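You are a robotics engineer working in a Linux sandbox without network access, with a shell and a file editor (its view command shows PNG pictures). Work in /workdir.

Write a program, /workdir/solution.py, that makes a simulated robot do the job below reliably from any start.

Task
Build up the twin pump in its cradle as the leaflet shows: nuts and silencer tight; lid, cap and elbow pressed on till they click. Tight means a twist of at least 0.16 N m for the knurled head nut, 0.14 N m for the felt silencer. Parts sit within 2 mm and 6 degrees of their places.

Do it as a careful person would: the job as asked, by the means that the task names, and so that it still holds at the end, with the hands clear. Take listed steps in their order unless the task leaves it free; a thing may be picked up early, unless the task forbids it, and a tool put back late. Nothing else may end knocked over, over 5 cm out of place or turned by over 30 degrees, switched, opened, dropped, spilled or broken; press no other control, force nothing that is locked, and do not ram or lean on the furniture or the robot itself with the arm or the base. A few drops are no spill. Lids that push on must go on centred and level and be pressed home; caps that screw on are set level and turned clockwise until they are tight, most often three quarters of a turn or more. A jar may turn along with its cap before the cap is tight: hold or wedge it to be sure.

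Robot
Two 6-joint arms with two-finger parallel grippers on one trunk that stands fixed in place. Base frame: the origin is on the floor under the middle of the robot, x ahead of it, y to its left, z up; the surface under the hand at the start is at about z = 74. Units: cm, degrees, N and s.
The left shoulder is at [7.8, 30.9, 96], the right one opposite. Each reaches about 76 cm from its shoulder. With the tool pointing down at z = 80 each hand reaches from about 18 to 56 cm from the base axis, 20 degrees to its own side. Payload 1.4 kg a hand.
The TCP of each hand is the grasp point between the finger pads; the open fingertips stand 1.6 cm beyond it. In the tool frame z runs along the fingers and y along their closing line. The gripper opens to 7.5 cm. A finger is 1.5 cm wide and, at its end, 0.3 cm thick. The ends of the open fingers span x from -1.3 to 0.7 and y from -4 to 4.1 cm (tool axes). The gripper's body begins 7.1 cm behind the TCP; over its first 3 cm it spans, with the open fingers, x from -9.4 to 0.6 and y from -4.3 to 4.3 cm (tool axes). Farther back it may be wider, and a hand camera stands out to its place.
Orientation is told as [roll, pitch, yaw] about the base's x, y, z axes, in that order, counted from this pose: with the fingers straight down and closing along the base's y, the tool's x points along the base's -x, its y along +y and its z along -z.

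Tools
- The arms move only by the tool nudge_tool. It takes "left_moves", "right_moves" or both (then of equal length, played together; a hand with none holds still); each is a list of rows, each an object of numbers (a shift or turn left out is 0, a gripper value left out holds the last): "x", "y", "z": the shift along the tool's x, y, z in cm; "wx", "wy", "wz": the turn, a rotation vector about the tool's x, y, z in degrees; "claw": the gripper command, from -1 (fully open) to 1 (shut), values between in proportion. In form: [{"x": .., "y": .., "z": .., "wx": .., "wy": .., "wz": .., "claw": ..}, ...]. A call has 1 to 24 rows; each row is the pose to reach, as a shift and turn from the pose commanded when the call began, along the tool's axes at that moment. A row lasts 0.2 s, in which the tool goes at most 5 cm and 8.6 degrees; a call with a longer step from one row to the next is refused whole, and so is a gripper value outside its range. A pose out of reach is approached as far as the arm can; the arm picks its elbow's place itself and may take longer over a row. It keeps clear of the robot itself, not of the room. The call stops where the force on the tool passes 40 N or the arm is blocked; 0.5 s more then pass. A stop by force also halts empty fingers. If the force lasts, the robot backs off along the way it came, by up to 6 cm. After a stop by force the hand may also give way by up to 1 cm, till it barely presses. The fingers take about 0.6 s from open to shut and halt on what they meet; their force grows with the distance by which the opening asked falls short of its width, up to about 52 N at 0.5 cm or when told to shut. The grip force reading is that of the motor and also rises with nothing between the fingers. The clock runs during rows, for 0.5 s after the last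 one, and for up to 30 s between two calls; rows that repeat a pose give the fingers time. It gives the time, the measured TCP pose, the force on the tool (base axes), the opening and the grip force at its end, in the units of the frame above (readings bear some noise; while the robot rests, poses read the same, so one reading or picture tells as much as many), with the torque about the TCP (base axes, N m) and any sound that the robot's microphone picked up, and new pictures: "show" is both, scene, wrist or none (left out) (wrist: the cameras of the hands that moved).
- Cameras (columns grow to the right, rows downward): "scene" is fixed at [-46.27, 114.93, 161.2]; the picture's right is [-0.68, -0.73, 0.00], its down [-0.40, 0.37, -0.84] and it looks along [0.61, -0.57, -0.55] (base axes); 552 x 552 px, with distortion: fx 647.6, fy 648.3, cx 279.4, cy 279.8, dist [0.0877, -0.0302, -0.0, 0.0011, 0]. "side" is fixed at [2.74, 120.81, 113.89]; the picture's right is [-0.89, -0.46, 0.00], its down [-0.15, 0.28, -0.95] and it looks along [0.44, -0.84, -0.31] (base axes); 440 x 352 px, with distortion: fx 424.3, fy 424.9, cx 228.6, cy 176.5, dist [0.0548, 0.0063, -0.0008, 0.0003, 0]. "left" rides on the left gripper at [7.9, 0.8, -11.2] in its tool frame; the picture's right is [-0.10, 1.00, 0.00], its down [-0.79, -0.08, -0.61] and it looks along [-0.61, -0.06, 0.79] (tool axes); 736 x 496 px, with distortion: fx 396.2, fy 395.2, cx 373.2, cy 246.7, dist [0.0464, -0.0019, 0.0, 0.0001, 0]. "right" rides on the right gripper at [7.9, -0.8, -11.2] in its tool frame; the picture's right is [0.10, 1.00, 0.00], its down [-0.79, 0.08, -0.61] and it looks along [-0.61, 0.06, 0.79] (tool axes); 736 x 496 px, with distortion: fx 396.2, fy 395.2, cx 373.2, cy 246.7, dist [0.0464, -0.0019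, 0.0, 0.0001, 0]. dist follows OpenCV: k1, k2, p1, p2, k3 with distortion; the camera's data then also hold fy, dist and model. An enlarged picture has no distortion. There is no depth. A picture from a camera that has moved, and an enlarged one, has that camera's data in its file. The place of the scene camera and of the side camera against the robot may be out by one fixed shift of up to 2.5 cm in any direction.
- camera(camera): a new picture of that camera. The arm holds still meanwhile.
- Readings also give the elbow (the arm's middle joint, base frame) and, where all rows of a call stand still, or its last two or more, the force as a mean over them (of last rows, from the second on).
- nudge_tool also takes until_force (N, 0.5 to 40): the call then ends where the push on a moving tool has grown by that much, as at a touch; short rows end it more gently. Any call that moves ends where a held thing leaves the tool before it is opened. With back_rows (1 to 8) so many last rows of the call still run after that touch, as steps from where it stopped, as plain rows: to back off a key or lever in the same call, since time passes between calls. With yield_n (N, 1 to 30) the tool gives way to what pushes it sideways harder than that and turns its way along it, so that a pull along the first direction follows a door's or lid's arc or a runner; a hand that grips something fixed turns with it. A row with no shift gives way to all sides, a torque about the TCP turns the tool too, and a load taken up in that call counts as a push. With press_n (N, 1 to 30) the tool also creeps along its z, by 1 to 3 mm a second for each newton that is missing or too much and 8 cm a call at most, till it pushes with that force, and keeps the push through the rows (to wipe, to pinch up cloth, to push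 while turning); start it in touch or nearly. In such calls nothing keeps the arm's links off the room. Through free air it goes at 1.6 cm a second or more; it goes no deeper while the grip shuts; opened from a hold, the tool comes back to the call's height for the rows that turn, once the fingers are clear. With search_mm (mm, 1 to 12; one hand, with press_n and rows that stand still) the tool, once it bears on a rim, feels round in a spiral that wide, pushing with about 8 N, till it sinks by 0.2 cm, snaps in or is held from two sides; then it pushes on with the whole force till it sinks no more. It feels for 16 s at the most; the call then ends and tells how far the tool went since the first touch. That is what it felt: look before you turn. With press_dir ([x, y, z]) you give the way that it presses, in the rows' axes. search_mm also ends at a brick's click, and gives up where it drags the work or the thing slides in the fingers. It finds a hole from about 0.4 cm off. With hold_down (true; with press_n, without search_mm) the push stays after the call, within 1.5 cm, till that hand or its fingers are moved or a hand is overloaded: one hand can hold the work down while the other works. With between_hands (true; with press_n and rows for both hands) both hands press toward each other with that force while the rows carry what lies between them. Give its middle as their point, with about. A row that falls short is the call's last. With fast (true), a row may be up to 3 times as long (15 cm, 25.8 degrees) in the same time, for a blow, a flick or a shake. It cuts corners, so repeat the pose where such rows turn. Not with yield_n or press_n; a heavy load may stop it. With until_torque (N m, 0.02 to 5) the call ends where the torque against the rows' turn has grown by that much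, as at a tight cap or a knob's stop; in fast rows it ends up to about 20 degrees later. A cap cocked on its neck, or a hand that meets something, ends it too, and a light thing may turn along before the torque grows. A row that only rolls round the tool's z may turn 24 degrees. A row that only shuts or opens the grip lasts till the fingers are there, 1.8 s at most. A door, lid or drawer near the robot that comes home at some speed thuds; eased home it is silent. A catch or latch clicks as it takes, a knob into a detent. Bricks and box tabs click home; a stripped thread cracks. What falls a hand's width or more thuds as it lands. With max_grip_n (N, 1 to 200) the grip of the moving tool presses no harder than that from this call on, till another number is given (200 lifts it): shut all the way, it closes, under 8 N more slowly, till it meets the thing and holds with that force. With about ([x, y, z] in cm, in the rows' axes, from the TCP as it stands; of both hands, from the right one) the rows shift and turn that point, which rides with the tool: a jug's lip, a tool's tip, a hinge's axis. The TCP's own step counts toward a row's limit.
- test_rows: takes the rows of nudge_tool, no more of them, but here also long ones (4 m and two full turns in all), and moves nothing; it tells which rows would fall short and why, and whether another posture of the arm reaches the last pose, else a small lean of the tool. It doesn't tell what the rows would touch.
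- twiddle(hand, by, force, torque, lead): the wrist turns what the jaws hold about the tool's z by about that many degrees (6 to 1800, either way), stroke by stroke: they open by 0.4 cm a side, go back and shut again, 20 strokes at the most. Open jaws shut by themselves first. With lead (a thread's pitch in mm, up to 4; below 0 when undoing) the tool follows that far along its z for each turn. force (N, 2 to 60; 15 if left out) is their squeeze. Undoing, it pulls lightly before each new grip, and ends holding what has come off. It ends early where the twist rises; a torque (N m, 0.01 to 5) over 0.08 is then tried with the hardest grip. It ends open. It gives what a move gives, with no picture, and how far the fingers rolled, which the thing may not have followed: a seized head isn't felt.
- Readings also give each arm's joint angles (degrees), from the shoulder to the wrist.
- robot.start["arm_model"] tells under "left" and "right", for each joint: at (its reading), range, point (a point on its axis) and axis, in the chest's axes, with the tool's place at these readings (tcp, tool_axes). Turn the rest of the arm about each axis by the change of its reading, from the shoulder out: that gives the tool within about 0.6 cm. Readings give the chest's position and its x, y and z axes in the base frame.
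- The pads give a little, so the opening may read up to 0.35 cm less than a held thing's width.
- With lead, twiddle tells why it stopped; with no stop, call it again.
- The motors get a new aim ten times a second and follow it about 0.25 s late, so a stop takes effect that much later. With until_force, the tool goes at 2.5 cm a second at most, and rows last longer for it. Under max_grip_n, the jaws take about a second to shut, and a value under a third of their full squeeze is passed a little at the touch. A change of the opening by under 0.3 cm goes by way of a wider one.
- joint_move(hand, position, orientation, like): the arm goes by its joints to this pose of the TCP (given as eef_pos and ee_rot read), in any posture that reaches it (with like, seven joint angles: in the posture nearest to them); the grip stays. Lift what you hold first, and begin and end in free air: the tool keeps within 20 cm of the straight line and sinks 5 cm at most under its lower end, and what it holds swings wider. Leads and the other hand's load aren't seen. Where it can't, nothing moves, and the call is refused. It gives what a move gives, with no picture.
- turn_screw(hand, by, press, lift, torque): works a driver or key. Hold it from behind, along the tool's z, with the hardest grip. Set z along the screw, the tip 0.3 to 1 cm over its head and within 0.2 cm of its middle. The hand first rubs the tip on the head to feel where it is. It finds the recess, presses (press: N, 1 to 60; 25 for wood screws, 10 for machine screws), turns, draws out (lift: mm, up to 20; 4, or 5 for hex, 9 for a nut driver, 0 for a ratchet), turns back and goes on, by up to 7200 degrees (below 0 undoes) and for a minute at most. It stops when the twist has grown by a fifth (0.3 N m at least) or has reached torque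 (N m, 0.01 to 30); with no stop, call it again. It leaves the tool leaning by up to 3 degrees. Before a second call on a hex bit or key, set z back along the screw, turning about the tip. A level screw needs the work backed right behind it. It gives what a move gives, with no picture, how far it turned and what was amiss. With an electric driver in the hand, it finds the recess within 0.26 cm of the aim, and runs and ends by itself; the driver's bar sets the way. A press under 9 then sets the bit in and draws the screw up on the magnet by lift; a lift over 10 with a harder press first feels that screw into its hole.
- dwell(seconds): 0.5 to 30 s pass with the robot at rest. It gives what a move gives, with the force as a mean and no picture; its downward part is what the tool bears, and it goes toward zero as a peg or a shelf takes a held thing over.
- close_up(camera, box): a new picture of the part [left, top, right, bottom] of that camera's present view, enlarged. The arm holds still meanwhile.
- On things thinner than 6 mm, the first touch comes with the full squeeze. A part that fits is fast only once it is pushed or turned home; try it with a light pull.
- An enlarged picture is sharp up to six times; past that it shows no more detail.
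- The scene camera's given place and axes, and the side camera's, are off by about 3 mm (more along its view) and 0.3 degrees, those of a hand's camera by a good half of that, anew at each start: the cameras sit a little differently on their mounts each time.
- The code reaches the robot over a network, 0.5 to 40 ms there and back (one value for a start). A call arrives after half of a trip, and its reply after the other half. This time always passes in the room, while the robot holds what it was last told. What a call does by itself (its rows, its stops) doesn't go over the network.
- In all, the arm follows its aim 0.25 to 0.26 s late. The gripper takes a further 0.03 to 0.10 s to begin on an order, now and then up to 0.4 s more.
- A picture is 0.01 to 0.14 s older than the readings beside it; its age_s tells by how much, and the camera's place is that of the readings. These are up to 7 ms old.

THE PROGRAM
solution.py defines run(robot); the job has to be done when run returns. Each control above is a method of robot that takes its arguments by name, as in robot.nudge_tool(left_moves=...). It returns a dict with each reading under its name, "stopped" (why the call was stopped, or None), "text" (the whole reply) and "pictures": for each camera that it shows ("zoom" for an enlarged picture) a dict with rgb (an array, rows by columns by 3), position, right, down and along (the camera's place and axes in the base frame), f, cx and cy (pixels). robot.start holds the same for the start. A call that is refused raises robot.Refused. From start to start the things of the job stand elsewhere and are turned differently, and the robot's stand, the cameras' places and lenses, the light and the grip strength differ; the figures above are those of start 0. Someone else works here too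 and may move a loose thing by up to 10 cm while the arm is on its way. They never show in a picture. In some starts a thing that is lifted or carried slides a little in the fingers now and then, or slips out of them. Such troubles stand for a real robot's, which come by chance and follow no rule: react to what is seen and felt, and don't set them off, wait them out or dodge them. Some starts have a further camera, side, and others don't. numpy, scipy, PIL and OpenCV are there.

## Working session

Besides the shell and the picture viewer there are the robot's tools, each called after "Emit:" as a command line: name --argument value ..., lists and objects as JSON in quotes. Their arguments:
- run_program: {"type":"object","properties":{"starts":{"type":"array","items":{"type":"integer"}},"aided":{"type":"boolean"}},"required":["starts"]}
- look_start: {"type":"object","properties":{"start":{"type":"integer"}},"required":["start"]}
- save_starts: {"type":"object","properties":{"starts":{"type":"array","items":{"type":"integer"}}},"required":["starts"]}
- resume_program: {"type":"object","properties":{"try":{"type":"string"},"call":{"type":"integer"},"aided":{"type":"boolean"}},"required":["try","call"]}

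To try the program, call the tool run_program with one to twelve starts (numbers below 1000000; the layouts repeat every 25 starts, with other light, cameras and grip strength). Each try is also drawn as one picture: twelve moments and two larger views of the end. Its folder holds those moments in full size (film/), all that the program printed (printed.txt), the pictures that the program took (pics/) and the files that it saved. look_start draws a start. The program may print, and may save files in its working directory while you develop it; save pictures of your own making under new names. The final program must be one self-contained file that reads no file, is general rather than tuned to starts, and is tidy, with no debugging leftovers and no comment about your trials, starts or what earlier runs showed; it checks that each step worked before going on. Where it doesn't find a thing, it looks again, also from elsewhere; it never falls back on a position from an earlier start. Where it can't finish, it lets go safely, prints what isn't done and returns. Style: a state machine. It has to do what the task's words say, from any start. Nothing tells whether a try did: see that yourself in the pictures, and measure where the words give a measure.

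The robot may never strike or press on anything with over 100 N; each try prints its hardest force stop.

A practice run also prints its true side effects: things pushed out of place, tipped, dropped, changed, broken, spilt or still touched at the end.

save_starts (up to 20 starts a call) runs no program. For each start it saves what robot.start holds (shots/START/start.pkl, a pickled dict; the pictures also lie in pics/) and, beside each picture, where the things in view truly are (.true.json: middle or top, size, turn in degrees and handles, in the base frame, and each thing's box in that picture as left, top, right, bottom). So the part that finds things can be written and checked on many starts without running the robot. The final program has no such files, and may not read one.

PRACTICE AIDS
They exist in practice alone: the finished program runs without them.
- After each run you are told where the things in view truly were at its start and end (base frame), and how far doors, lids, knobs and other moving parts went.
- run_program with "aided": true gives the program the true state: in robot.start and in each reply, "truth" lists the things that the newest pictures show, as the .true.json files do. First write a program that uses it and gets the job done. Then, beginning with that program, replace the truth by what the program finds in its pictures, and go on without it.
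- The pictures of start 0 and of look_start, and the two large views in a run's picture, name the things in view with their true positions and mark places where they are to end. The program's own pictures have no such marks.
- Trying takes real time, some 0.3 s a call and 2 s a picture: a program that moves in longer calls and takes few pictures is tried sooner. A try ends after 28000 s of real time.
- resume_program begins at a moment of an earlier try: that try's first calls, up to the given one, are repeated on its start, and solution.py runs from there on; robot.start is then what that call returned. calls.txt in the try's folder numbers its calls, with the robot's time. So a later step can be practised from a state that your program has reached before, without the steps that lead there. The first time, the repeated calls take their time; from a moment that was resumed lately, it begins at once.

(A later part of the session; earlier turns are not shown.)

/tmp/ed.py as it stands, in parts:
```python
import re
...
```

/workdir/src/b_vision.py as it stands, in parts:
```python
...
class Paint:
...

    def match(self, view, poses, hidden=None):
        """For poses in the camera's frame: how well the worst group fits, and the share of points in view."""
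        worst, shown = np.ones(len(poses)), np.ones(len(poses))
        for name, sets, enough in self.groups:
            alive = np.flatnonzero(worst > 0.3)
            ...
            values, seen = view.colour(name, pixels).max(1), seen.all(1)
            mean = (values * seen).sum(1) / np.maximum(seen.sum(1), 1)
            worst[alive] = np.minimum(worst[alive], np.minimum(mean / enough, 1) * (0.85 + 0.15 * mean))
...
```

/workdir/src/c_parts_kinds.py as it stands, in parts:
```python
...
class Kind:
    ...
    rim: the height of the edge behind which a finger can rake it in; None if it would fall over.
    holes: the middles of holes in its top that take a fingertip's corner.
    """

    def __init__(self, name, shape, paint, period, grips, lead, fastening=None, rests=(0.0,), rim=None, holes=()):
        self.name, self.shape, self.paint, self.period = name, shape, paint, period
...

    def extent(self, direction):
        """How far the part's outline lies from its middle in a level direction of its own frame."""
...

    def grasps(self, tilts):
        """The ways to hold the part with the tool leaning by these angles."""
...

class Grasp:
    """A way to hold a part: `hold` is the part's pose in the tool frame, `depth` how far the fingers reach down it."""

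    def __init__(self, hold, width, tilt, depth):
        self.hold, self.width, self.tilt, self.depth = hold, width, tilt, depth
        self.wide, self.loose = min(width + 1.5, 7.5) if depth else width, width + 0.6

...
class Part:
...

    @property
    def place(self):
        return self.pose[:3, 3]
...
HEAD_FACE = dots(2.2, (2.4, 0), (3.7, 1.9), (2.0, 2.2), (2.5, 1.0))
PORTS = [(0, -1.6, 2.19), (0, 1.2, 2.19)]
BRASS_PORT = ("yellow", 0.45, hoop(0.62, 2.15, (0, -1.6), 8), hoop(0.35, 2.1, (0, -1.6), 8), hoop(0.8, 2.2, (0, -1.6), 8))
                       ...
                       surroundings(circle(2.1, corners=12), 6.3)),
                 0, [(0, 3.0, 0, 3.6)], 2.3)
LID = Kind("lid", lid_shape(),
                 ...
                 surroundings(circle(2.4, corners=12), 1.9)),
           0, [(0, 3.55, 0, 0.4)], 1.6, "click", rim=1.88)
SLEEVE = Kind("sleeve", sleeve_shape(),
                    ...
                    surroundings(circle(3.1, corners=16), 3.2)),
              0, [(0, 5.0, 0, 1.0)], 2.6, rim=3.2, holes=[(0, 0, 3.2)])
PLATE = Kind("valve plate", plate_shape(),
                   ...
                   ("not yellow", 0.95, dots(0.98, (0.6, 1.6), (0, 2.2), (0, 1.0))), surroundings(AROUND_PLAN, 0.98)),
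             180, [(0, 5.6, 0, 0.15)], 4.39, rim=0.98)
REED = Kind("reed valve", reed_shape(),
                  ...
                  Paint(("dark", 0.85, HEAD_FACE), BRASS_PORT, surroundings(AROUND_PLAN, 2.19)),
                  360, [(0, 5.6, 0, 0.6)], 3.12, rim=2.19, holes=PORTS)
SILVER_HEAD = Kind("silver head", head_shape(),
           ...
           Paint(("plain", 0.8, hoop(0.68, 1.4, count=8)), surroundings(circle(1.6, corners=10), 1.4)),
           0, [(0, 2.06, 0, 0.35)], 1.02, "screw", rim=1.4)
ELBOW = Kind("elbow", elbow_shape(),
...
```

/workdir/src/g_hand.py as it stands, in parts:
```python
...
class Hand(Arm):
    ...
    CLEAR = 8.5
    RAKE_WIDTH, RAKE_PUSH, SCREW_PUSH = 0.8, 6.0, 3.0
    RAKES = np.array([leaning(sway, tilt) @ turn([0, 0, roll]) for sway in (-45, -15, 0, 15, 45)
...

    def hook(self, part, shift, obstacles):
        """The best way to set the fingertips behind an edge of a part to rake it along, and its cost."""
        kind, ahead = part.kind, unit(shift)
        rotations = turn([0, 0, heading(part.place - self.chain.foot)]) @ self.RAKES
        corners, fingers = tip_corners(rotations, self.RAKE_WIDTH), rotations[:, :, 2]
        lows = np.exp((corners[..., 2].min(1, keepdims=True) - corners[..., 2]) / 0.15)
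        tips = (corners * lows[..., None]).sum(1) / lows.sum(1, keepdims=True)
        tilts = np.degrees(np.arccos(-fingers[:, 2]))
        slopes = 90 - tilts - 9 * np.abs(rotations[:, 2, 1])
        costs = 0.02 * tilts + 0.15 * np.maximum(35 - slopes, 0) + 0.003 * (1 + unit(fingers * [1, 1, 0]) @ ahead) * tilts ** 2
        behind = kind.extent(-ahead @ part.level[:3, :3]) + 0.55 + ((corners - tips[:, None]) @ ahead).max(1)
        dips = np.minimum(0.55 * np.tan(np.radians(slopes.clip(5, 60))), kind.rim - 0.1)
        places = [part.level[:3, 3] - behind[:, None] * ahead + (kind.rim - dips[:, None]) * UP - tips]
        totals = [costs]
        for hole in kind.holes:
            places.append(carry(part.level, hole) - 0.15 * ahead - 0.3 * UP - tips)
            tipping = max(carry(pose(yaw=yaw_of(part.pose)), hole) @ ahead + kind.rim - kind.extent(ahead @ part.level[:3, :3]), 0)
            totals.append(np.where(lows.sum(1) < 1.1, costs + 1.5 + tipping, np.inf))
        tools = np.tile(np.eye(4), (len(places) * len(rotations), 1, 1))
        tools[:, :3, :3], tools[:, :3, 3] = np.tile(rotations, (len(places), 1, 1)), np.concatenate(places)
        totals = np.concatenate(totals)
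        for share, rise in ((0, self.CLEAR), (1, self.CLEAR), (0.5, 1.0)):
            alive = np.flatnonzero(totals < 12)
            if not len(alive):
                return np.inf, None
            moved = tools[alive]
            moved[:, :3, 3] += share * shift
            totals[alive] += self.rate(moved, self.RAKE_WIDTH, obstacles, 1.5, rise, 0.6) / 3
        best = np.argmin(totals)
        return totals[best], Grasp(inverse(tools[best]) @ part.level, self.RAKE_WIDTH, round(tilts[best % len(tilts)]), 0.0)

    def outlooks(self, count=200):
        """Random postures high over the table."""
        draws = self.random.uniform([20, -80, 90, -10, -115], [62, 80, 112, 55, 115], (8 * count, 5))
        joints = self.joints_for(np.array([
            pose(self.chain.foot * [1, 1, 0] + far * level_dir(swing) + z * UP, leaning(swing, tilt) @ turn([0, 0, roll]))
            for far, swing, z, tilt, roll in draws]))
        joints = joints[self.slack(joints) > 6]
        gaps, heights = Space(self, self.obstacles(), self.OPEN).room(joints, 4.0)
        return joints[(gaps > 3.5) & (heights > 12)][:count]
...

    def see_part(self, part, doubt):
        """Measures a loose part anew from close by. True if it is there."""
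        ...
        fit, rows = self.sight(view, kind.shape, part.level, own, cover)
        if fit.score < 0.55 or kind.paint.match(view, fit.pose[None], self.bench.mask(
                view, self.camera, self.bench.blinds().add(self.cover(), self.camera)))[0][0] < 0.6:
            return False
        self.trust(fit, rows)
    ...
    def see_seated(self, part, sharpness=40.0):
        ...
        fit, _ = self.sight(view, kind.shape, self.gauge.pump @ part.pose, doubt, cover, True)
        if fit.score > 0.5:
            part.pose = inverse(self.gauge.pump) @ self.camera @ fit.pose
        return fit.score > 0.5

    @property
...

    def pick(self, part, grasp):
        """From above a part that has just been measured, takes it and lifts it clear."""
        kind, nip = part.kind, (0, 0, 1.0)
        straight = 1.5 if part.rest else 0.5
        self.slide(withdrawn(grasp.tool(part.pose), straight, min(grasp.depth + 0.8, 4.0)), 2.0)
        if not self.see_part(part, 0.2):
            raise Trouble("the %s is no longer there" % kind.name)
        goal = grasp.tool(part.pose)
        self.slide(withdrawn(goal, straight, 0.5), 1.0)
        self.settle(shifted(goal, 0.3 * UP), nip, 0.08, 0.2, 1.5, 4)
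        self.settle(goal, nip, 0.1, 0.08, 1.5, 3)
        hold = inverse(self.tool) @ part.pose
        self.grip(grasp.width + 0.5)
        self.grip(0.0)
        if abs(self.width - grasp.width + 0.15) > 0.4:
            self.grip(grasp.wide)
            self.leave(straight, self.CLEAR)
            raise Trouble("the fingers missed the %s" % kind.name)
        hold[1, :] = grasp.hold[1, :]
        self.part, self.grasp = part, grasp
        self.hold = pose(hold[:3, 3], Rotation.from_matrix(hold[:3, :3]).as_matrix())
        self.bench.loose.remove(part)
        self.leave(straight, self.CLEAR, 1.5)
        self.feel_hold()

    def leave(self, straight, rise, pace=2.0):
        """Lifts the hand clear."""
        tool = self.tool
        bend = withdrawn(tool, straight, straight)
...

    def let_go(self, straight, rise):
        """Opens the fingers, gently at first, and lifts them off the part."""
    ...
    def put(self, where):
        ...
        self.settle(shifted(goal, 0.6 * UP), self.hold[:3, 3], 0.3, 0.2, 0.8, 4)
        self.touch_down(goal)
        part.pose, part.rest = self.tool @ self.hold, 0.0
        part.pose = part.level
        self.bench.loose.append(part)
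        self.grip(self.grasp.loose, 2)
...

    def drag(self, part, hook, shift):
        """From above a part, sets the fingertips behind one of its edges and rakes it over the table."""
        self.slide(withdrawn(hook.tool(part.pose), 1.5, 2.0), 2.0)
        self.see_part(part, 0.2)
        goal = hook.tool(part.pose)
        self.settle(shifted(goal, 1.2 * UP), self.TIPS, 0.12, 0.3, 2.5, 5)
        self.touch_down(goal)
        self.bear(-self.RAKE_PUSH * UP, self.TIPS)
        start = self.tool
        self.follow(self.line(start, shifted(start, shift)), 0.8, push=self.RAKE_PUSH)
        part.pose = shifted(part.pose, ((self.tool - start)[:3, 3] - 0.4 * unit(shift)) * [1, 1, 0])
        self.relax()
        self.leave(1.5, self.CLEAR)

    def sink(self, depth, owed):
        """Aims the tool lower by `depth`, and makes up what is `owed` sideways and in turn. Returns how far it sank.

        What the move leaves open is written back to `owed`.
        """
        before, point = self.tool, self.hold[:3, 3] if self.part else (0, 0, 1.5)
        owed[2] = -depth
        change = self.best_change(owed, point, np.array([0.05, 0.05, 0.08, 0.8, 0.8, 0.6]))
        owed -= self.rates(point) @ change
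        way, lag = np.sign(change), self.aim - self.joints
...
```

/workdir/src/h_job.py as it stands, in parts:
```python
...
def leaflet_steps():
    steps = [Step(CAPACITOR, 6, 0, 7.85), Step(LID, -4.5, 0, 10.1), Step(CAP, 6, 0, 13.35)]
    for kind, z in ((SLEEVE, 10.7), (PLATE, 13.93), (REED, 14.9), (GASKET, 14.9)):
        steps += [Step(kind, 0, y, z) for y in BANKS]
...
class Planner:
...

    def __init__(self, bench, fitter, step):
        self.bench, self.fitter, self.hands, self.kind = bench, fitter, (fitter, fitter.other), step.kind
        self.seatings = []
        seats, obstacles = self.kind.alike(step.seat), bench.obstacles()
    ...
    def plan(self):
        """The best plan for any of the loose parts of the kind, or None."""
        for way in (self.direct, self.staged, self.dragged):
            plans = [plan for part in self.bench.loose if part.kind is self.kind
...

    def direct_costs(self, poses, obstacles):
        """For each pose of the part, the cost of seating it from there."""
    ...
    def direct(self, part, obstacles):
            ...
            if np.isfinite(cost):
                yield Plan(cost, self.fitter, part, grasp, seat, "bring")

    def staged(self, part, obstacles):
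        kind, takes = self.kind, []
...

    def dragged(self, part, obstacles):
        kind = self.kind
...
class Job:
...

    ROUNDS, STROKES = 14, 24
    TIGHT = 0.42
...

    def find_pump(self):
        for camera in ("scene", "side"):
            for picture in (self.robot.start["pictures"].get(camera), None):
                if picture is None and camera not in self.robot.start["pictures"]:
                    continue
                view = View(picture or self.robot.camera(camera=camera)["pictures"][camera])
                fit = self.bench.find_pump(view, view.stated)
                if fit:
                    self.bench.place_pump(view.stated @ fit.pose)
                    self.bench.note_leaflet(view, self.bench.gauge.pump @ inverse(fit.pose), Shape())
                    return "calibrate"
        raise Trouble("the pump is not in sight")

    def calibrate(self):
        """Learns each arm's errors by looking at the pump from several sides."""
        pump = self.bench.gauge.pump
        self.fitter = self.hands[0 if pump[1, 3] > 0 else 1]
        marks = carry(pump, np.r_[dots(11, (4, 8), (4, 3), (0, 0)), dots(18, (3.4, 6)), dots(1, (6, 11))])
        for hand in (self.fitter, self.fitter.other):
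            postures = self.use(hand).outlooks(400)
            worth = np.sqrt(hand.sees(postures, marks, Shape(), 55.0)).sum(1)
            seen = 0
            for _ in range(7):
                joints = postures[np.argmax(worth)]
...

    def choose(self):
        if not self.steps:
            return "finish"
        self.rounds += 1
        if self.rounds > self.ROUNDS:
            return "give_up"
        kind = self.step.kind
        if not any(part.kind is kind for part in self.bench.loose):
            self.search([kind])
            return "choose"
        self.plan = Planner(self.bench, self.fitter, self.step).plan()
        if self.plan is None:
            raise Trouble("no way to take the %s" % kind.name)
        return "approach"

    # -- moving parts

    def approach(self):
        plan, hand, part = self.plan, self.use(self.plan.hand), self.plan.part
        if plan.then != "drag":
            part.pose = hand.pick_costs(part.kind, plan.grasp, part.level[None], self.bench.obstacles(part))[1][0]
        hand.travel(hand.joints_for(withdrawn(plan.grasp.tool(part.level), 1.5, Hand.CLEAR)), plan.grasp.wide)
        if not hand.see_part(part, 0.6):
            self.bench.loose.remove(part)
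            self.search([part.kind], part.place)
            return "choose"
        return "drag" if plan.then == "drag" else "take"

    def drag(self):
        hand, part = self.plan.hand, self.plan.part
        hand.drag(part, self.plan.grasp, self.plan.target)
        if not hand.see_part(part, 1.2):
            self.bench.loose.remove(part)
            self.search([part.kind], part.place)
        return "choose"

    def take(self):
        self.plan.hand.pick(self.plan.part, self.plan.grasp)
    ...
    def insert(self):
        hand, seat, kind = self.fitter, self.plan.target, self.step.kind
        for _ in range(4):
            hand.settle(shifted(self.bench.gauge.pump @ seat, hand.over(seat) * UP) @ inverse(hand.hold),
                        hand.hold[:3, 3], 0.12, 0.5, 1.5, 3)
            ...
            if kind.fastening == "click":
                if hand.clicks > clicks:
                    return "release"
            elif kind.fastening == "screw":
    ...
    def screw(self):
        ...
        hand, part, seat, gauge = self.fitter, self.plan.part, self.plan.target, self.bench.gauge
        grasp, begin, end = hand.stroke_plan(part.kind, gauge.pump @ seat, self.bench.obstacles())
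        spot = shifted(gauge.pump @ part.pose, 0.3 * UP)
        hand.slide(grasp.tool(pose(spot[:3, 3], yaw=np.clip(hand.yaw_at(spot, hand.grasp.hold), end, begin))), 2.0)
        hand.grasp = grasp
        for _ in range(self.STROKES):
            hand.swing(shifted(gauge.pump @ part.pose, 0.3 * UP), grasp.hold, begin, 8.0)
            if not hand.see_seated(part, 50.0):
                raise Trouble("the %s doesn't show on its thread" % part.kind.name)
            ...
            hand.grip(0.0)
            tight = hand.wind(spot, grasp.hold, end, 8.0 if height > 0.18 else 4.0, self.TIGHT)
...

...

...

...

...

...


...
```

```bash
cd /workdir; cat > /tmp/e.py <<'E'
import sys; sys.path.insert(0,'/workdir/tools')
from ed import sub
def between(f,a,b,new):
    s=open(f).read(); i=s.index(a); j=s.index(b,i) if b else len(s); open(f,'w').write(s[:i]+new+s[j:])
# ---- paint
sub('src/b_vision.py','''    def match(self, view, poses, hidden=None):
        """For poses in the camera's frame: how well the worst group fits, and the share of points in view."""
        worst, shown = np.ones(len(poses)), np.ones(len(poses))
        for name, sets, enough in self.groups:''','''    def match(self, view, poses, hidden=None, count=None):
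        """For poses in the camera's frame: how well the worst group fits, and the share of points in view."""
        worst, shown = np.ones(len(poses)), np.ones(len(poses))
        for name, sets, enough in self.groups[:count]:''')
sub('src/b_vision.py','mean = (values * seen).sum(1) / np.maximum(seen.sum(1), 1)','mean = ((values * seen).sum(1) + 0.27) / (seen.sum(1) + 0.3)')
# ---- kinds
sub('src/c_parts_kinds.py',"    holes: the middles of holes in its top that take a fingertip's corner.","    holes: x, y and radius of the holes in its top that take a fingertip's corner.")
between('src/c_parts_kinds.py','    def extent(self, direction):','    def grasps','''    def extent(self, direction, starts=np.zeros(2)):
        """How far the part's outline lies from these points, in a level direction of its own frame."""
        planes = ConvexHull(self.hull[:, :2]).equations
        planes = planes[planes[:, :2] @ direction[:2] > 0.05]
        return ((-planes[:, 2] - starts @ planes[:, :2].T) / (planes[:, :2] @ direction[:2])).min(-1)

''')
sub('src/c_parts_kinds.py','''    def __init__(self, hold, width, tilt, depth):
        self.hold, self.width, self.tilt, self.depth = hold, width, tilt, depth
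        self.wide, self.loose = min(width + 1.5, 7.5) if depth else width, width + 0.6''','''    def __init__(self, hold, width, tilt, depth, play=1.5):
        self.hold, self.width, self.tilt, self.depth = hold, width, tilt, depth
        self.wide, self.loose = min(width + play, 7.5), width + 0.6''')
sub('src/c_parts_kinds.py','PORTS = [(0, -1.6, 2.19), (0, 1.2, 2.19)]','STUD_HOLES = [(x, 0, 0.33) for x in STUDS]\nHEAD_HOLES = [(0, -1.6, 0.5), (0, 1.2, 0.5)] + STUD_HOLES')
s=open('src/c_parts_kinds.py').read().replace('holes=PORTS','holes=HEAD_HOLES').replace('holes=[(0, 0, 3.2)]','holes=[(0, 0, 2.3)]').replace('4.39, rim=0.98)','4.36, rim=0.98, holes=STUD_HOLES)').replace('"screw", rim=1.4)','"screw", rim=1.4, holes=[(0, 0, 0.32)])').replace('3.6)], 2.3)','3.6)], 2.22)').replace('0.4)], 1.6, "click"','0.4)], 1.48, "click"')
s=s.replace('''class Grasp:''','''def finger_ends(width):
    """Points along the edges of the fingers' ends, in the tool frame."""
    loops = [np.array([(0.63, 0.6 * outer, -0.4), (0.6, 0.3 * outer, 1.5), (0.6, 0, 1.5), (0.6, 0.3 * outer, 1.5),
                       (-0.8, 0.3 * outer, 1.35), (-2.1, 0.6 * outer, -0.4)]) for outer in (0, 1)]
    points = np.concatenate([np.linspace(a, b, int(norm(b - a) / 0.07) + 1) for loop in loops for a, b in zip(loop, loop[1:])])
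    return np.r_[points + [0, width / 2, 0], points * [1, -1, 1] - [0, width / 2, 0]]


class Grasp:''')
open('src/c_parts_kinds.py','w').write(s)
# ---- hand
f='src/g_hand.py'
between(f,'    RAKE_WIDTH, RAKE_PUSH','    def __init__','''    RAKE_WIDTH, RAKE_PUSH, SCREW_PUSH = 1.0, 6.0, 3.0
    RAKES = np.array([leaning(sway, tilt) @ turn([0, 0, roll]) for sway in (-40, -15, 0, 15, 40)
                      for tilt in (-20, 0, 15, 30, 40, 45, 50, 55, 60, 64) for roll in (-90, -65, -45, -28, 0, 28, 45, 65, 90)])

''')
between(f,'    def hook(self','    def outlooks','''    def hook(self, part, shift, obstacles):
        """The best way to set a fingertip behind an edge of a part to rake it along, and its cost."""
        kind, ahead, level = part.kind, unit(shift), part.level
        rotations = turn([0, 0, heading(part.place - self.chain.foot)]) @ self.RAKES
        points, fingers = finger_ends(self.RAKE_WIDTH) @ rotations.transpose(0, 2, 1), rotations[:, :, 2]
        lows = points[..., 2].min(1)

        def section(dip):
            """What of the fingers lies within `dip` of their lowest point: its middle, and its outline about that."""
            under = np.where(points[..., 2:] < lows[:, None, None] + dip, points, np.nan)
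            middles = np.c_[(np.nanmax(under, 1) + np.nanmin(under, 1))[:, :2] / 2, lows + dip]
            return middles, np.nan_to_num((under - middles[:, None]) * [1, 1, 0])

        fronts = [middles @ ahead + (outlines @ ahead).max(1) for middles, outlines in map(section, (0.1, 0.6))]
        slopes = np.degrees(np.arctan2(0.5, fronts[1] - fronts[0]))
        tilts = np.degrees(np.arccos(-fingers[:, 2]))
        costs = 0.02 * tilts + 0.12 * np.maximum(35 - slopes, 0) + 0.003 * (1 + unit(fingers * [1, 1, 0]) @ ahead) * tilts ** 2
        dips = [min(0.6, kind.rim - 0.1)]
        middles, outlines = section(dips[0])
        behind = kind.extent(-ahead @ level[:3, :3], (outlines @ level[:3, :3])[..., :2]).max(1) + 0.15
        places, totals = [level[:3, 3] - behind[:, None] * ahead + kind.rim * UP - middles], [costs]
        for x, y, radius in kind.holes:
            dips.append(min(0.6 * radius, 0.6))
            middles, outlines = section(dips[-1])
            places.append(carry(level, [x, y, kind.rim]) - middles)
            totals.append(np.where(np.linalg.norm(outlines, axis=2).max(1) < radius, costs + (1 if radius > 0.4 else 4), np.inf))
        tools = np.tile(np.eye(4), (len(places) * len(rotations), 1, 1))
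        tools[:, :3, :3], tools[:, :3, 3] = np.tile(rotations, (len(places), 1, 1)), np.concatenate(places)
        totals = np.concatenate(totals)
        for share, rise in ((0, self.CLEAR), (1, self.CLEAR), (0.5, 1.0)):
            alive = np.flatnonzero(totals < 14)
            if not len(alive):
                return np.inf, None
            totals[alive] += self.rate(pose(share * shift) @ tools[alive], self.RAKE_WIDTH, obstacles, 1.5, rise, 0.5) / 3
        best = np.argmin(totals)
        edge, way = divmod(best, len(rotations))
        return totals[best], Grasp(inverse(tools[best]) @ level, self.RAKE_WIDTH, round(tilts[way]), dips[edge], 0.0)

''')
sub(f,'''        if fit.score < 0.55 or kind.paint.match(view, fit.pose[None], self.bench.mask(
                view, self.camera, self.bench.blinds().add(self.cover(), self.camera)))[0][0] < 0.6:
            return False''','''        if fit.score < 0.55 or not self.coloured(view, kind, fit):
            return False''')
sub(f,'''    def see_part(self, part, doubt):''','''    def coloured(self, view, kind, fit, groups=None):
        """Tells whether enough of a fitted part shows, and in the colours of its kind."""
        blinds = self.bench.blinds() if groups is None else Shape()
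        hidden = self.bench.mask(view, self.camera, blinds.add(self.cover(), self.camera))
        return fit.count > 25 and kind.paint.match(view, fit.pose[None], hidden, groups)[0][0] > 0.6

    def see_part(self, part, doubt):''')
sub(f,'''        if fit.score > 0.5:
            part.pose = inverse(self.gauge.pump) @ self.camera @ fit.pose
        return fit.score > 0.5
''','''        if fit.score < 0.55 or not self.coloured(view, kind, fit, 1):
            return False
        part.pose = inverse(self.gauge.pump) @ self.camera @ fit.pose
        return True
''')
between(f,'    def pick(self','    def leave(self','''    def pick(self, part, grasp):
        """From above a part that has just been measured, takes it and lifts it clear."""
        straight = 1.5 if part.rest else 0.5
        self.slide(withdrawn(grasp.tool(part.pose), straight, min(grasp.depth + 0.8, 4.0)), 2.0)
        if not self.see_part(part, 0.2):
            raise Trouble("the %s is no longer there" % part.kind.name)
        self.slide(withdrawn(grasp.tool(part.pose), straight, 0.5), 1.0)
        self.seize(part, grasp, part.pose)
        self.bench.loose.remove(part)
        self.leave(straight, self.CLEAR, 1.5)
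        self.feel_hold()

    def seize(self, part, grasp, where):
        """With the fingers about a part, brings them to their place and shuts them."""
        goal, nip = grasp.tool(where), (0, 0, 1.0)
        self.settle(shifted(goal, 0.3 * UP), nip, 0.08, 0.2, 1.5, 4)
        self.settle(goal, nip, 0.1, 0.08, 1.5, 3)
        hold = inverse(self.tool) @ where
        self.grip(grasp.width + 0.5)
        self.grip(0.0)
        if abs(self.width - grasp.width + 0.15) > 0.4:
            self.grip(grasp.wide)
            raise Trouble("the fingers missed the %s" % part.kind.name)
        hold[1, :] = grasp.hold[1, :]
        self.part, self.grasp = part, grasp
        self.hold = pose(hold[:3, 3], Rotation.from_matrix(hold[:3, :3]).as_matrix())

''')
sub(f,'''    def let_go(self''','''    def back_off(self):
        """Takes the hand up out of whatever it was at; empty fingers open first."""
        self.relax()
        if self.part is None:
            self.grip(min(max(self.width + 1.2, 2.5), self.OPEN), 2)
        tool = self.tool
        over_pump = self.gauge.pump_origin is not None and norm((tool - self.gauge.pump)[:2, 3]) < 12.5
        rise = (BED + 25 if over_pump else TABLE + self.CLEAR + 2) - tool[2, 3]
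        if rise > 0.5:
            self.leave(20 if over_pump else 1.5, rise, 1.2)

    def let_go(self''')
sub(f,'''        self.touch_down(goal)
        part.pose, part.rest''','''        self.touch_down(goal)
        self.bear(-2.0 * UP, self.hold[:3, 3])
        self.relax()
        part.pose, part.rest''')
between(f,'    def drag(self','    def sink(self','''    def drag(self, part, hook, shift):
        """From above a part, sets a fingertip behind one of its edges and rakes it in for as long as it follows."""
        self.slide(withdrawn(hook.tool(part.pose), 1.5, 2.0), 2.0)
        self.see_part(part, 0.2)
        goal, ahead, stride = hook.tool(part.pose), unit(shift), 0.15 + 2 * hook.depth
        self.settle(shifted(goal, (hook.depth + 0.35) * UP), self.TIPS, 0.08, 0.2, 2.5, 6)
        self.touch_down(goal)
        self.bear(-self.RAKE_PUSH / 2 * UP, self.TIPS)
        start, origin, touch = self.tool, part.place, carry(inverse(hook.hold), self.TIPS)
        for gone in np.arange(stride, norm(shift) + 0.8 + stride, stride):
            before = carry(self.tool, self.TIPS)
            pulled = self.follow(self.line(self.tool, shifted(start, gone * ahead)), 0.5, push=self.RAKE_PUSH)
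            tips = carry(self.tool, self.TIPS)
            part.pose = shifted(part.pose, 0.8 * (tips - before) * [1, 1, 0])
            seen = self.see_part(part, 0.5)
            if not pulled or (part.place - origin) @ ahead > norm(shift) - 0.3:
                break
            if seen and (tips - carry(part.pose, touch)) @ ahead > stride:
                break
        self.relax()
        self.leave(1.5, self.CLEAR)

''')
# ---- job
f='src/h_job.py'
sub(f,'Step(CAPACITOR, 6, 0, 7.85), Step(LID, -4.5, 0, 10.1), Step(CAP, 6, 0, 13.35)','Step(CAPACITOR, 6, 0, 7.93), Step(LID, -4.5, 0, 10.1), Step(CAP, 6, 0, 13.47)')
sub(f,'(PLATE, 13.93)','(PLATE, 13.96)')
sub(f,'''    def __init__(self, bench, fitter, step):
        self.bench, self.fitter, self.hands, self.kind = bench, fitter, (fitter, fitter.other), step.kind
''','''    def __init__(self, bench, fitter, step, failed=()):
        self.bench, self.fitter, self.hands, self.kind = bench, fitter, (fitter, fitter.other), step.kind
        self.failed = failed
''')
sub(f,'''    def direct_costs(self''','''    def shunned(self, hand, part, grasp):
        """The added cost of a way that is like those which have gone wrong."""
        return 1.5 * sum(plan.hand is hand and abs(plan.grasp.tilt - grasp.tilt) < 4 and norm(plan.part.place - part.place) < 5
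                         for plan in self.failed)

    def direct_costs(self''')
sub(f,'yield Plan(cost, self.fitter, part, grasp, seat, "bring")','yield Plan(cost + self.shunned(self.fitter, part, grasp), self.fitter, part, grasp, seat, "bring")')
between(f,'    def staged(self','    def dragged(self','''    def places(self, hand, grasp, origin, obstacles):
        """Where a hand can set the part down: the poses, the way it holds the part in each, and the costs."""
        grid, free = self.bench.floor(2.0)
        room = obstacles.gaps(grid[free] + 0.5 * UP, self.kind.radius, 4.0)
        spots, room = upright_poses(grid[free], [0], TABLE)[room > 1.0], room[room > 1.0]
        far = np.linalg.norm((spots[:, :3, 3] - hand.chain.foot)[:, :2], axis=1)
        worth = room - 0.2 * self.remoteness(spots) - 0.2 * np.maximum(np.abs(far - 36 - 0.35 * grasp.tilt) - 8, 0)
        best = np.argsort(0.02 * np.linalg.norm(spots[:, :3, 3] - origin, axis=1) - worth)[:30]
        poses = upright_poses(spots[best, :3, 3], range(0, self.kind.period or 1, 20), TABLE)
        costs, ways = hand.pick_costs(self.kind, grasp, poses, obstacles)
        costs += 0.01 * np.linalg.norm(poses[:, :3, 3] - origin, axis=1)
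        return (values[np.isfinite(costs)] for values in (poses, ways, costs))

    def staged(self, part, obstacles):
        takes, halfway = [], []
        for hand, grasp in itertools.product(self.hands, self.kind.grasps(self.TILTS)):
            cost = hand.pick_costs(self.kind, grasp, part.level[None], obstacles)[0][0]
            if np.isfinite(cost):
                takes.append((cost + 0.03 * abs(grasp.tilt) + self.shunned(hand, part, grasp), hand, grasp))
        for cost, hand, grasp in sorted(takes, key=lambda take: take[0])[:6]:
            poses, ways, puts = self.places(hand, grasp, part.place, obstacles)
            if len(poses):
                totals = cost + puts + self.direct_costs(poses, obstacles)
                if np.isfinite(totals.min()):
                    return [Plan(totals.min(), hand, part, grasp, ways[np.argmin(totals)], "stage")]
                totals = cost + puts + 0.3 * self.remoteness(poses)
                if self.remoteness(poses[np.argmin(totals)]) < self.remoteness(part.pose) - 4:
                    halfway.append(Plan(totals.min() + 10, hand, part, grasp, ways[np.argmin(totals)], "stage"))
        return halfway

''')
sub(f,'''        for way in (self.direct, self.staged, self.dragged):''','''        for way in (self.direct, self.staged, self.dragged) if self.seatings else ():''')
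between(f,'    ROUNDS, STROKES','    @property\n    def step','''    MOVES, TROUBLES, STROKES = 24, 8, 24
    TIGHT = 0.42
    AT_THE_SEAT = ("insert", "start_thread", "screw", "release", "check", "inspect", "retake")

    def __init__(self, robot):
        self.robot = robot
        self.bench = Bench(Gauge())
        self.hands = [Hand(robot, side, self.bench) for side in ("left", "right")]
        for hand, other in zip(self.hands, self.hands[::-1]):
            hand.other = other
        self.steps = leaflet_steps()
        self.fitter = self.plan = self.broken_off = None
        self.moves, self.troubles, self.failed, self.fast = 0, 0, [], False
        self.state = "prepare"

    def run(self):
        while self.state:
            self.advance()

    def advance(self):
        try:
            self.state = getattr(self, self.state)()
        except (Trouble, self.robot.Refused) as trouble:
            print("%s: %s" % (self.state, trouble))
            self.troubles += 1
            if self.state != "recover":
                self.broken_off = self.state
            self.state = "recover" if self.troubles <= self.TROUBLES else "give_up"

''')
between(f,'    def find_pump(self):','    def calibrate','''    def find_pump(self):
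        for view, camera in self.overviews():
            fit = self.bench.find_pump(view, camera)
            if fit:
                self.bench.place_pump(camera @ fit.pose)
                self.bench.note_leaflet(view, self.bench.gauge.pump @ inverse(fit.pose), Shape())
                return "calibrate"
        raise Trouble("the pump is not in sight")

    def overviews(self):
        """Pictures of the table with their cameras' poses: from the fixed cameras first, then from the hands."""
        for name in ("scene", "side"):
            if name in self.robot.start["pictures"]:
                view = View(self.robot.start["pictures"][name])
                yield view, view.stated
                view = View(self.robot.camera(camera=name)["pictures"][name])
                yield view, view.stated
        for hand in self.hands:
            for joints in self.use(hand).outlooks()[:6]:
                hand.travel(joints)
                yield hand.picture(), hand.camera

''')
between(f,'    def choose(self):','    def take(self','''    def choose(self):
        if not self.steps:
            return "finish"
        kind = self.step.kind
        self.plan, self.moves = None, self.moves + 1
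        if self.moves > self.MOVES:
            return "give_up"
        if not any(part.kind is kind for part in self.bench.loose):
            self.search([kind])
        self.plan = Planner(self.bench, self.fitter, self.step, self.failed).plan()
        if self.plan is None:
            self.bench.loose = [part for part in self.bench.loose if part.kind is not kind]
            raise Trouble("no %s can be found and taken" % kind.name)
        return "approach"

    # -- moving parts

    def approach(self):
        plan, hand, part = self.plan, self.use(self.plan.hand), self.plan.part
        if plan.then != "drag":
            part.pose = hand.pick_costs(part.kind, plan.grasp, part.level[None], self.bench.obstacles(part))[1][0]
        hand.travel(hand.joints_for(withdrawn(plan.grasp.tool(part.level), 1.5, Hand.CLEAR)), plan.grasp.wide)
        if not hand.see_part(part, 0.6):
            self.failed.append(plan)
            self.bench.loose.remove(part)
            self.search([part.kind], part.place)
            return "choose"
        return "drag" if plan.then == "drag" else "take"

    def drag(self):
        self.plan.hand.drag(self.plan.part, self.plan.grasp, self.plan.target)
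        return "choose"

''')
sub(f,'''        hand, seat, kind = self.fitter, self.plan.target, self.step.kind
        for _ in range(4):''','''        hand, seat, kind = self.fitter, self.plan.target, self.step.kind
        self.fast = False
        for _ in range(4):''')
sub(f,'''                if hand.clicks > clicks:
                    return "release"''','''                self.fast = hand.clicks > clicks
                if self.fast:
                    return "release"''')
sub(f,'''            tight = hand.wind(spot, grasp.hold, end, 8.0 if height > 0.18 else 4.0, self.TIGHT)
            hand.relax()
            hand.grip(grasp.wide)
            if tight:''','''            self.fast = hand.wind(spot, grasp.hold, end, 8.0 if height > 0.18 else 4.0, self.TIGHT)
            hand.relax()
            hand.grip(grasp.wide)
            if self.fast:''')
between(f,'    def release(self):','def run(robot)','''    def release(self):
        self.fitter.let_go(20, self.step.clear)
        return "check"

    def check(self):
        """Looks whether the part sits as it should."""
        hand, part, seat, kind = self.fitter, self.plan.part, self.plan.target, self.step.kind
        hand.grip(min(self.plan.grasp.width + 3, Arm.OPEN))
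        part.pose = seat
        if not hand.see_seated(part):
            return "inspect"
        return self.judge()

    def inspect(self):
        """Looks for the part on its seat from other sides."""
        hand, part, seat, pump = self.fitter, self.plan.part, self.plan.target, self.bench.gauge.pump
        postures = hand.outlooks()
        marks = carry(pump @ seat, part.kind.hull[part.kind.hull[:, 2] > part.kind.height / 2])
        for joints in postures[np.argsort(-hand.sees(postures, marks, self.bench.blinds(), 30.0).sum(1))[:3]]:
            hand.travel(joints, Arm.OPEN)
            part.pose = seat
            if hand.see_seated(part):
                return self.judge()
        print("the %s is not on its seat" % part.kind.name)
        return "choose"

    def judge(self):
        """Names the state that follows on seeing the part at its seat."""
        part, kind = self.plan.part, self.step.kind
        miss = inverse(self.plan.target) @ part.pose
        placed = norm(miss[:2, 3]) < 0.3 and tilt_of(miss) < 6 and (not kind.period or abs(yaw_of(miss)) < 6)
        if kind.fastening == "screw" and placed and not self.fast:
            return "screw"
        if not placed or miss[2, 3] > 0.3 or kind.fastening and not self.fast:
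            return "retake"
        self.bench.fitted.append(part)
        self.steps.pop(0)
        self.moves, self.troubles, self.failed = 0, 0, []
        return "choose"

    def retake(self):
        """Takes hold of a part that sits badly, to fit it anew."""
        hand, part, grasp, seat = self.fitter, self.plan.part, self.plan.grasp, self.plan.target
        print("the %s doesn't sit right" % part.kind.name)
        self.troubles += 2
        if self.troubles > self.TROUBLES:
            return "give_up"
        where = self.bench.gauge.pump @ part.pose
        hand.travel(hand.joints_for(shifted(grasp.tool(where), self.step.clear * UP)), grasp.wide)
        hand.slide(shifted(grasp.tool(where), 0.5 * UP), 1.0)
        hand.seize(part, grasp, where)
        hand.leave(20, max(part.kind.lead + 1 - hand.over(seat), 0.5), 0.8)
        return "insert"

    # -- trouble and the end

    def recover(self):
        """Gets the hands clear, takes stock of what they hold, and names the state to go on with."""
        plan, dropped = self.plan, False
        for hand in self.hands:
            if hand.part and not hand.holds:
                hand.part, dropped = None, True
            hand.back_off()
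        if self.broken_off in ("prepare", "find_pump", "calibrate", "survey"):
            return "find_pump" if self.broken_off == "calibrate" else self.broken_off
        if plan is None:
            return "choose"
        if plan.hand.part:
            again = plan not in self.failed and self.broken_off != "set_down"
            self.failed.append(plan)
            return plan.then if again else "set_down"
        if self.broken_off in self.AT_THE_SEAT:
            return "inspect"
        if dropped:
            self.bench.loose.append(plan.part)
        else:
            self.failed.append(plan)
        return "choose"

    def set_down(self):
        """Puts the held part on a free place of the table."""
        hand = self.plan.hand
        _, ways, costs = Planner(self.bench, self.fitter, self.step).places(hand, hand.grasp, hand.tool[:3, 3], self.bench.obstacles())
        if not len(ways):
            raise Trouble("no place for the %s" % hand.part.kind.name)
        hand.put(ways[np.argmin(costs)])
        return "choose"

    def give_up(self):
        print("Not done: " + ", ".join(step.kind.name for step in self.steps))
        for hand in self.hands:
            try:
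                if hand.holds:
                    hand.back_off()
                    self.set_down()
                hand.part = None
                hand.back_off()
                hand.park()
            except (Trouble, self.robot.Refused) as trouble:
                print("the %s hand stays where it is: %s" % (hand.side, trouble))
        return None

    def finish(self):
        for hand in self.hands:
            hand.park()
        print("The pump is built up.")
        return None


''')
sub(f,'''        grasp, begin, end = hand.stroke_plan(part.kind, gauge.pump @ seat, self.bench.obstacles())
        spot = shifted(gauge.pump @ part.pose, 0.3 * UP)
        hand.slide(grasp.tool(pose(spot[:3, 3], yaw=np.clip(hand.yaw_at(spot, hand.grasp.hold), end, begin))), 2.0)
        hand.grasp = grasp
''','''        grasp, begin, end = hand.stroke_plan(part.kind, gauge.pump @ seat, self.bench.obstacles())
        spot = shifted(gauge.pump @ part.pose, 0.3 * UP)
        goal = grasp.tool(pose(spot[:3, 3], yaw=np.clip(hand.yaw_at(spot, grasp.hold), end, begin)))
        if norm((goal - hand.tool)[:3, 3]) > 2:
            hand.travel(hand.joints_for(shifted(goal, (grasp.depth + 1.5) * UP)), grasp.wide)
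        hand.slide(goal, 1.5)
''')
E
./py /tmp/e.py && sed -i 's/pl.then==.drag.: out\[-1\]+=.*; pl.part.pose/pl.then=="drag": out[-1]+="(r%.0f,%.0f,d%.1f c%.0f)"%(np.hypot(*(pl.part.place-pl.hand.chain.foot)[:2]),norm(pl.target),pl.grasp.depth,pl.cost); pl.part.pose/' scratch/offline.py && (./py scratch/offline.py 0 3 5 6 7 8 9 10 > /tmp/o1 2>&1 & ./py scratch/offline.py 12 13 14 15 16 17 18 24 > /tmp/o2 2>&1; wait; cat /tmp/o1 /tmp/o2)
```

```text
0 [38. 26.] s:gasR5 s:silR0 d:nutL50(r70,10,d0.6 c3) 17s/4
3 [43. 21.] s:capL35 d:valL30(r60,10,d0.6 c3) s:valL25 s:gasR15 d:blaL60(r73,10,d0.3 c5) s:blaL40 s:silR0 51s/22
5 [43. 31.] s:sleL25 s:gasL25 s:gasR20 d:blaL45(r69,10,d0.3 c4) s:blaL30 s:silR25 s:nutL-10 s:nutL-20 39s/8
6 [43. 21.] s:sleL30 s:valR0 d:valL45(r66,7,d0.6 c2) s:valL30 s:reeR0 s:reeR50 s:gasR15 d:blaL50(r74,10,d0.2 c7) s:blaL40 s:silR0 31s/5
7 [43. 21.] s:capL30 s:sleL35 s:valL35 s:reeL30 s:gasR15 s:blaL45 s:silR0 s:nutR35 27s/3
8 [ 43. -29.] s:capR35 s:gasL0 s:gasR50 d:blaR50(r71,10,d0.3 c14) d:blaR30(r61,10,d0.6 c0) s:silR20 s:nutL20 47s/21
9 [43. 21.] s:capL45 s:sleR15 s:valR40 d:valL45(r62,10,d0.6 c1) s:reeR0 s:reeR30 s:gasR15 d:blaL40(r60,10,d0.6 c1) s:silL0 29s/6
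10 [38. 26.] s:capL25 s:sleL25 s:reeL-30 s:gasR5 s:blaL45 s:silR0 s:nutR5 29s/4
12 [43. 21.] s:sleL30 s:reeR15 s:gasR15 s:blaL50 s:silR0 s:nutR30 28s/4
13 [43. 21.] s:capL40 s:sleR0 s:valL25 d:reeR30(r56,10,d0.6 c2) s:reeR0 s:gasR15 d:blaL45(r61,10,d0.6 c1) d:nutL64(r74,10,d0.6 c22) d:nutL50(r70,10,d0.6 c3) 50s/14
14 [38. 26.] s:gasR5 d:blaL45(r68,10,d0.3 c13) d:blaL30(r58,10,d0.6 c0) s:nutR-20 s:nutL-20 29s/6
15 [43. 21.] s:capL30 s:sleL35 s:valL0 s:reeR0 s:gasR15 d:blaL45(r68,10,d0.3 c13) d:blaL30(r58,7,d0.6 c0) s:silR20 25s/5
16 [38. 26.] s:sleL35 s:valL30 d:valL0(r29,5,d0.6 c-1) s:reeR-20 s:gasR5 d:blaL50(r72,10,d0.3 c14) d:blaL45(r62,10,d0.6 c1) s:silR0 34s/9
17 [ 43. -29.] s:valR30 s:gasL0 s:gasR50 s:blaL0 s:nutL25 d:nutR55(r71,7,d0.6 c4) 21s/4
18 [38. 26.] s:valR0 d:valL30(r55,5,d0.6 c-0) s:gasR5 d:blaL55(r73,10,d0.3 c16) d:blaL50(r65,10,d0.6 c11) d:blaL30(r55,5,d0.6 c-0) s:silR-15 d:nutR15(r41,5,d0.6 c2) s:nutR0 83s/32
24 [43. 26.] s:valL40 d:valL20(r25,5,d0.6 c-0) s:reeL25 s:gasR15 d:blaL60(r73,10,d0.3 c16) s:blaL50 42s/19
```

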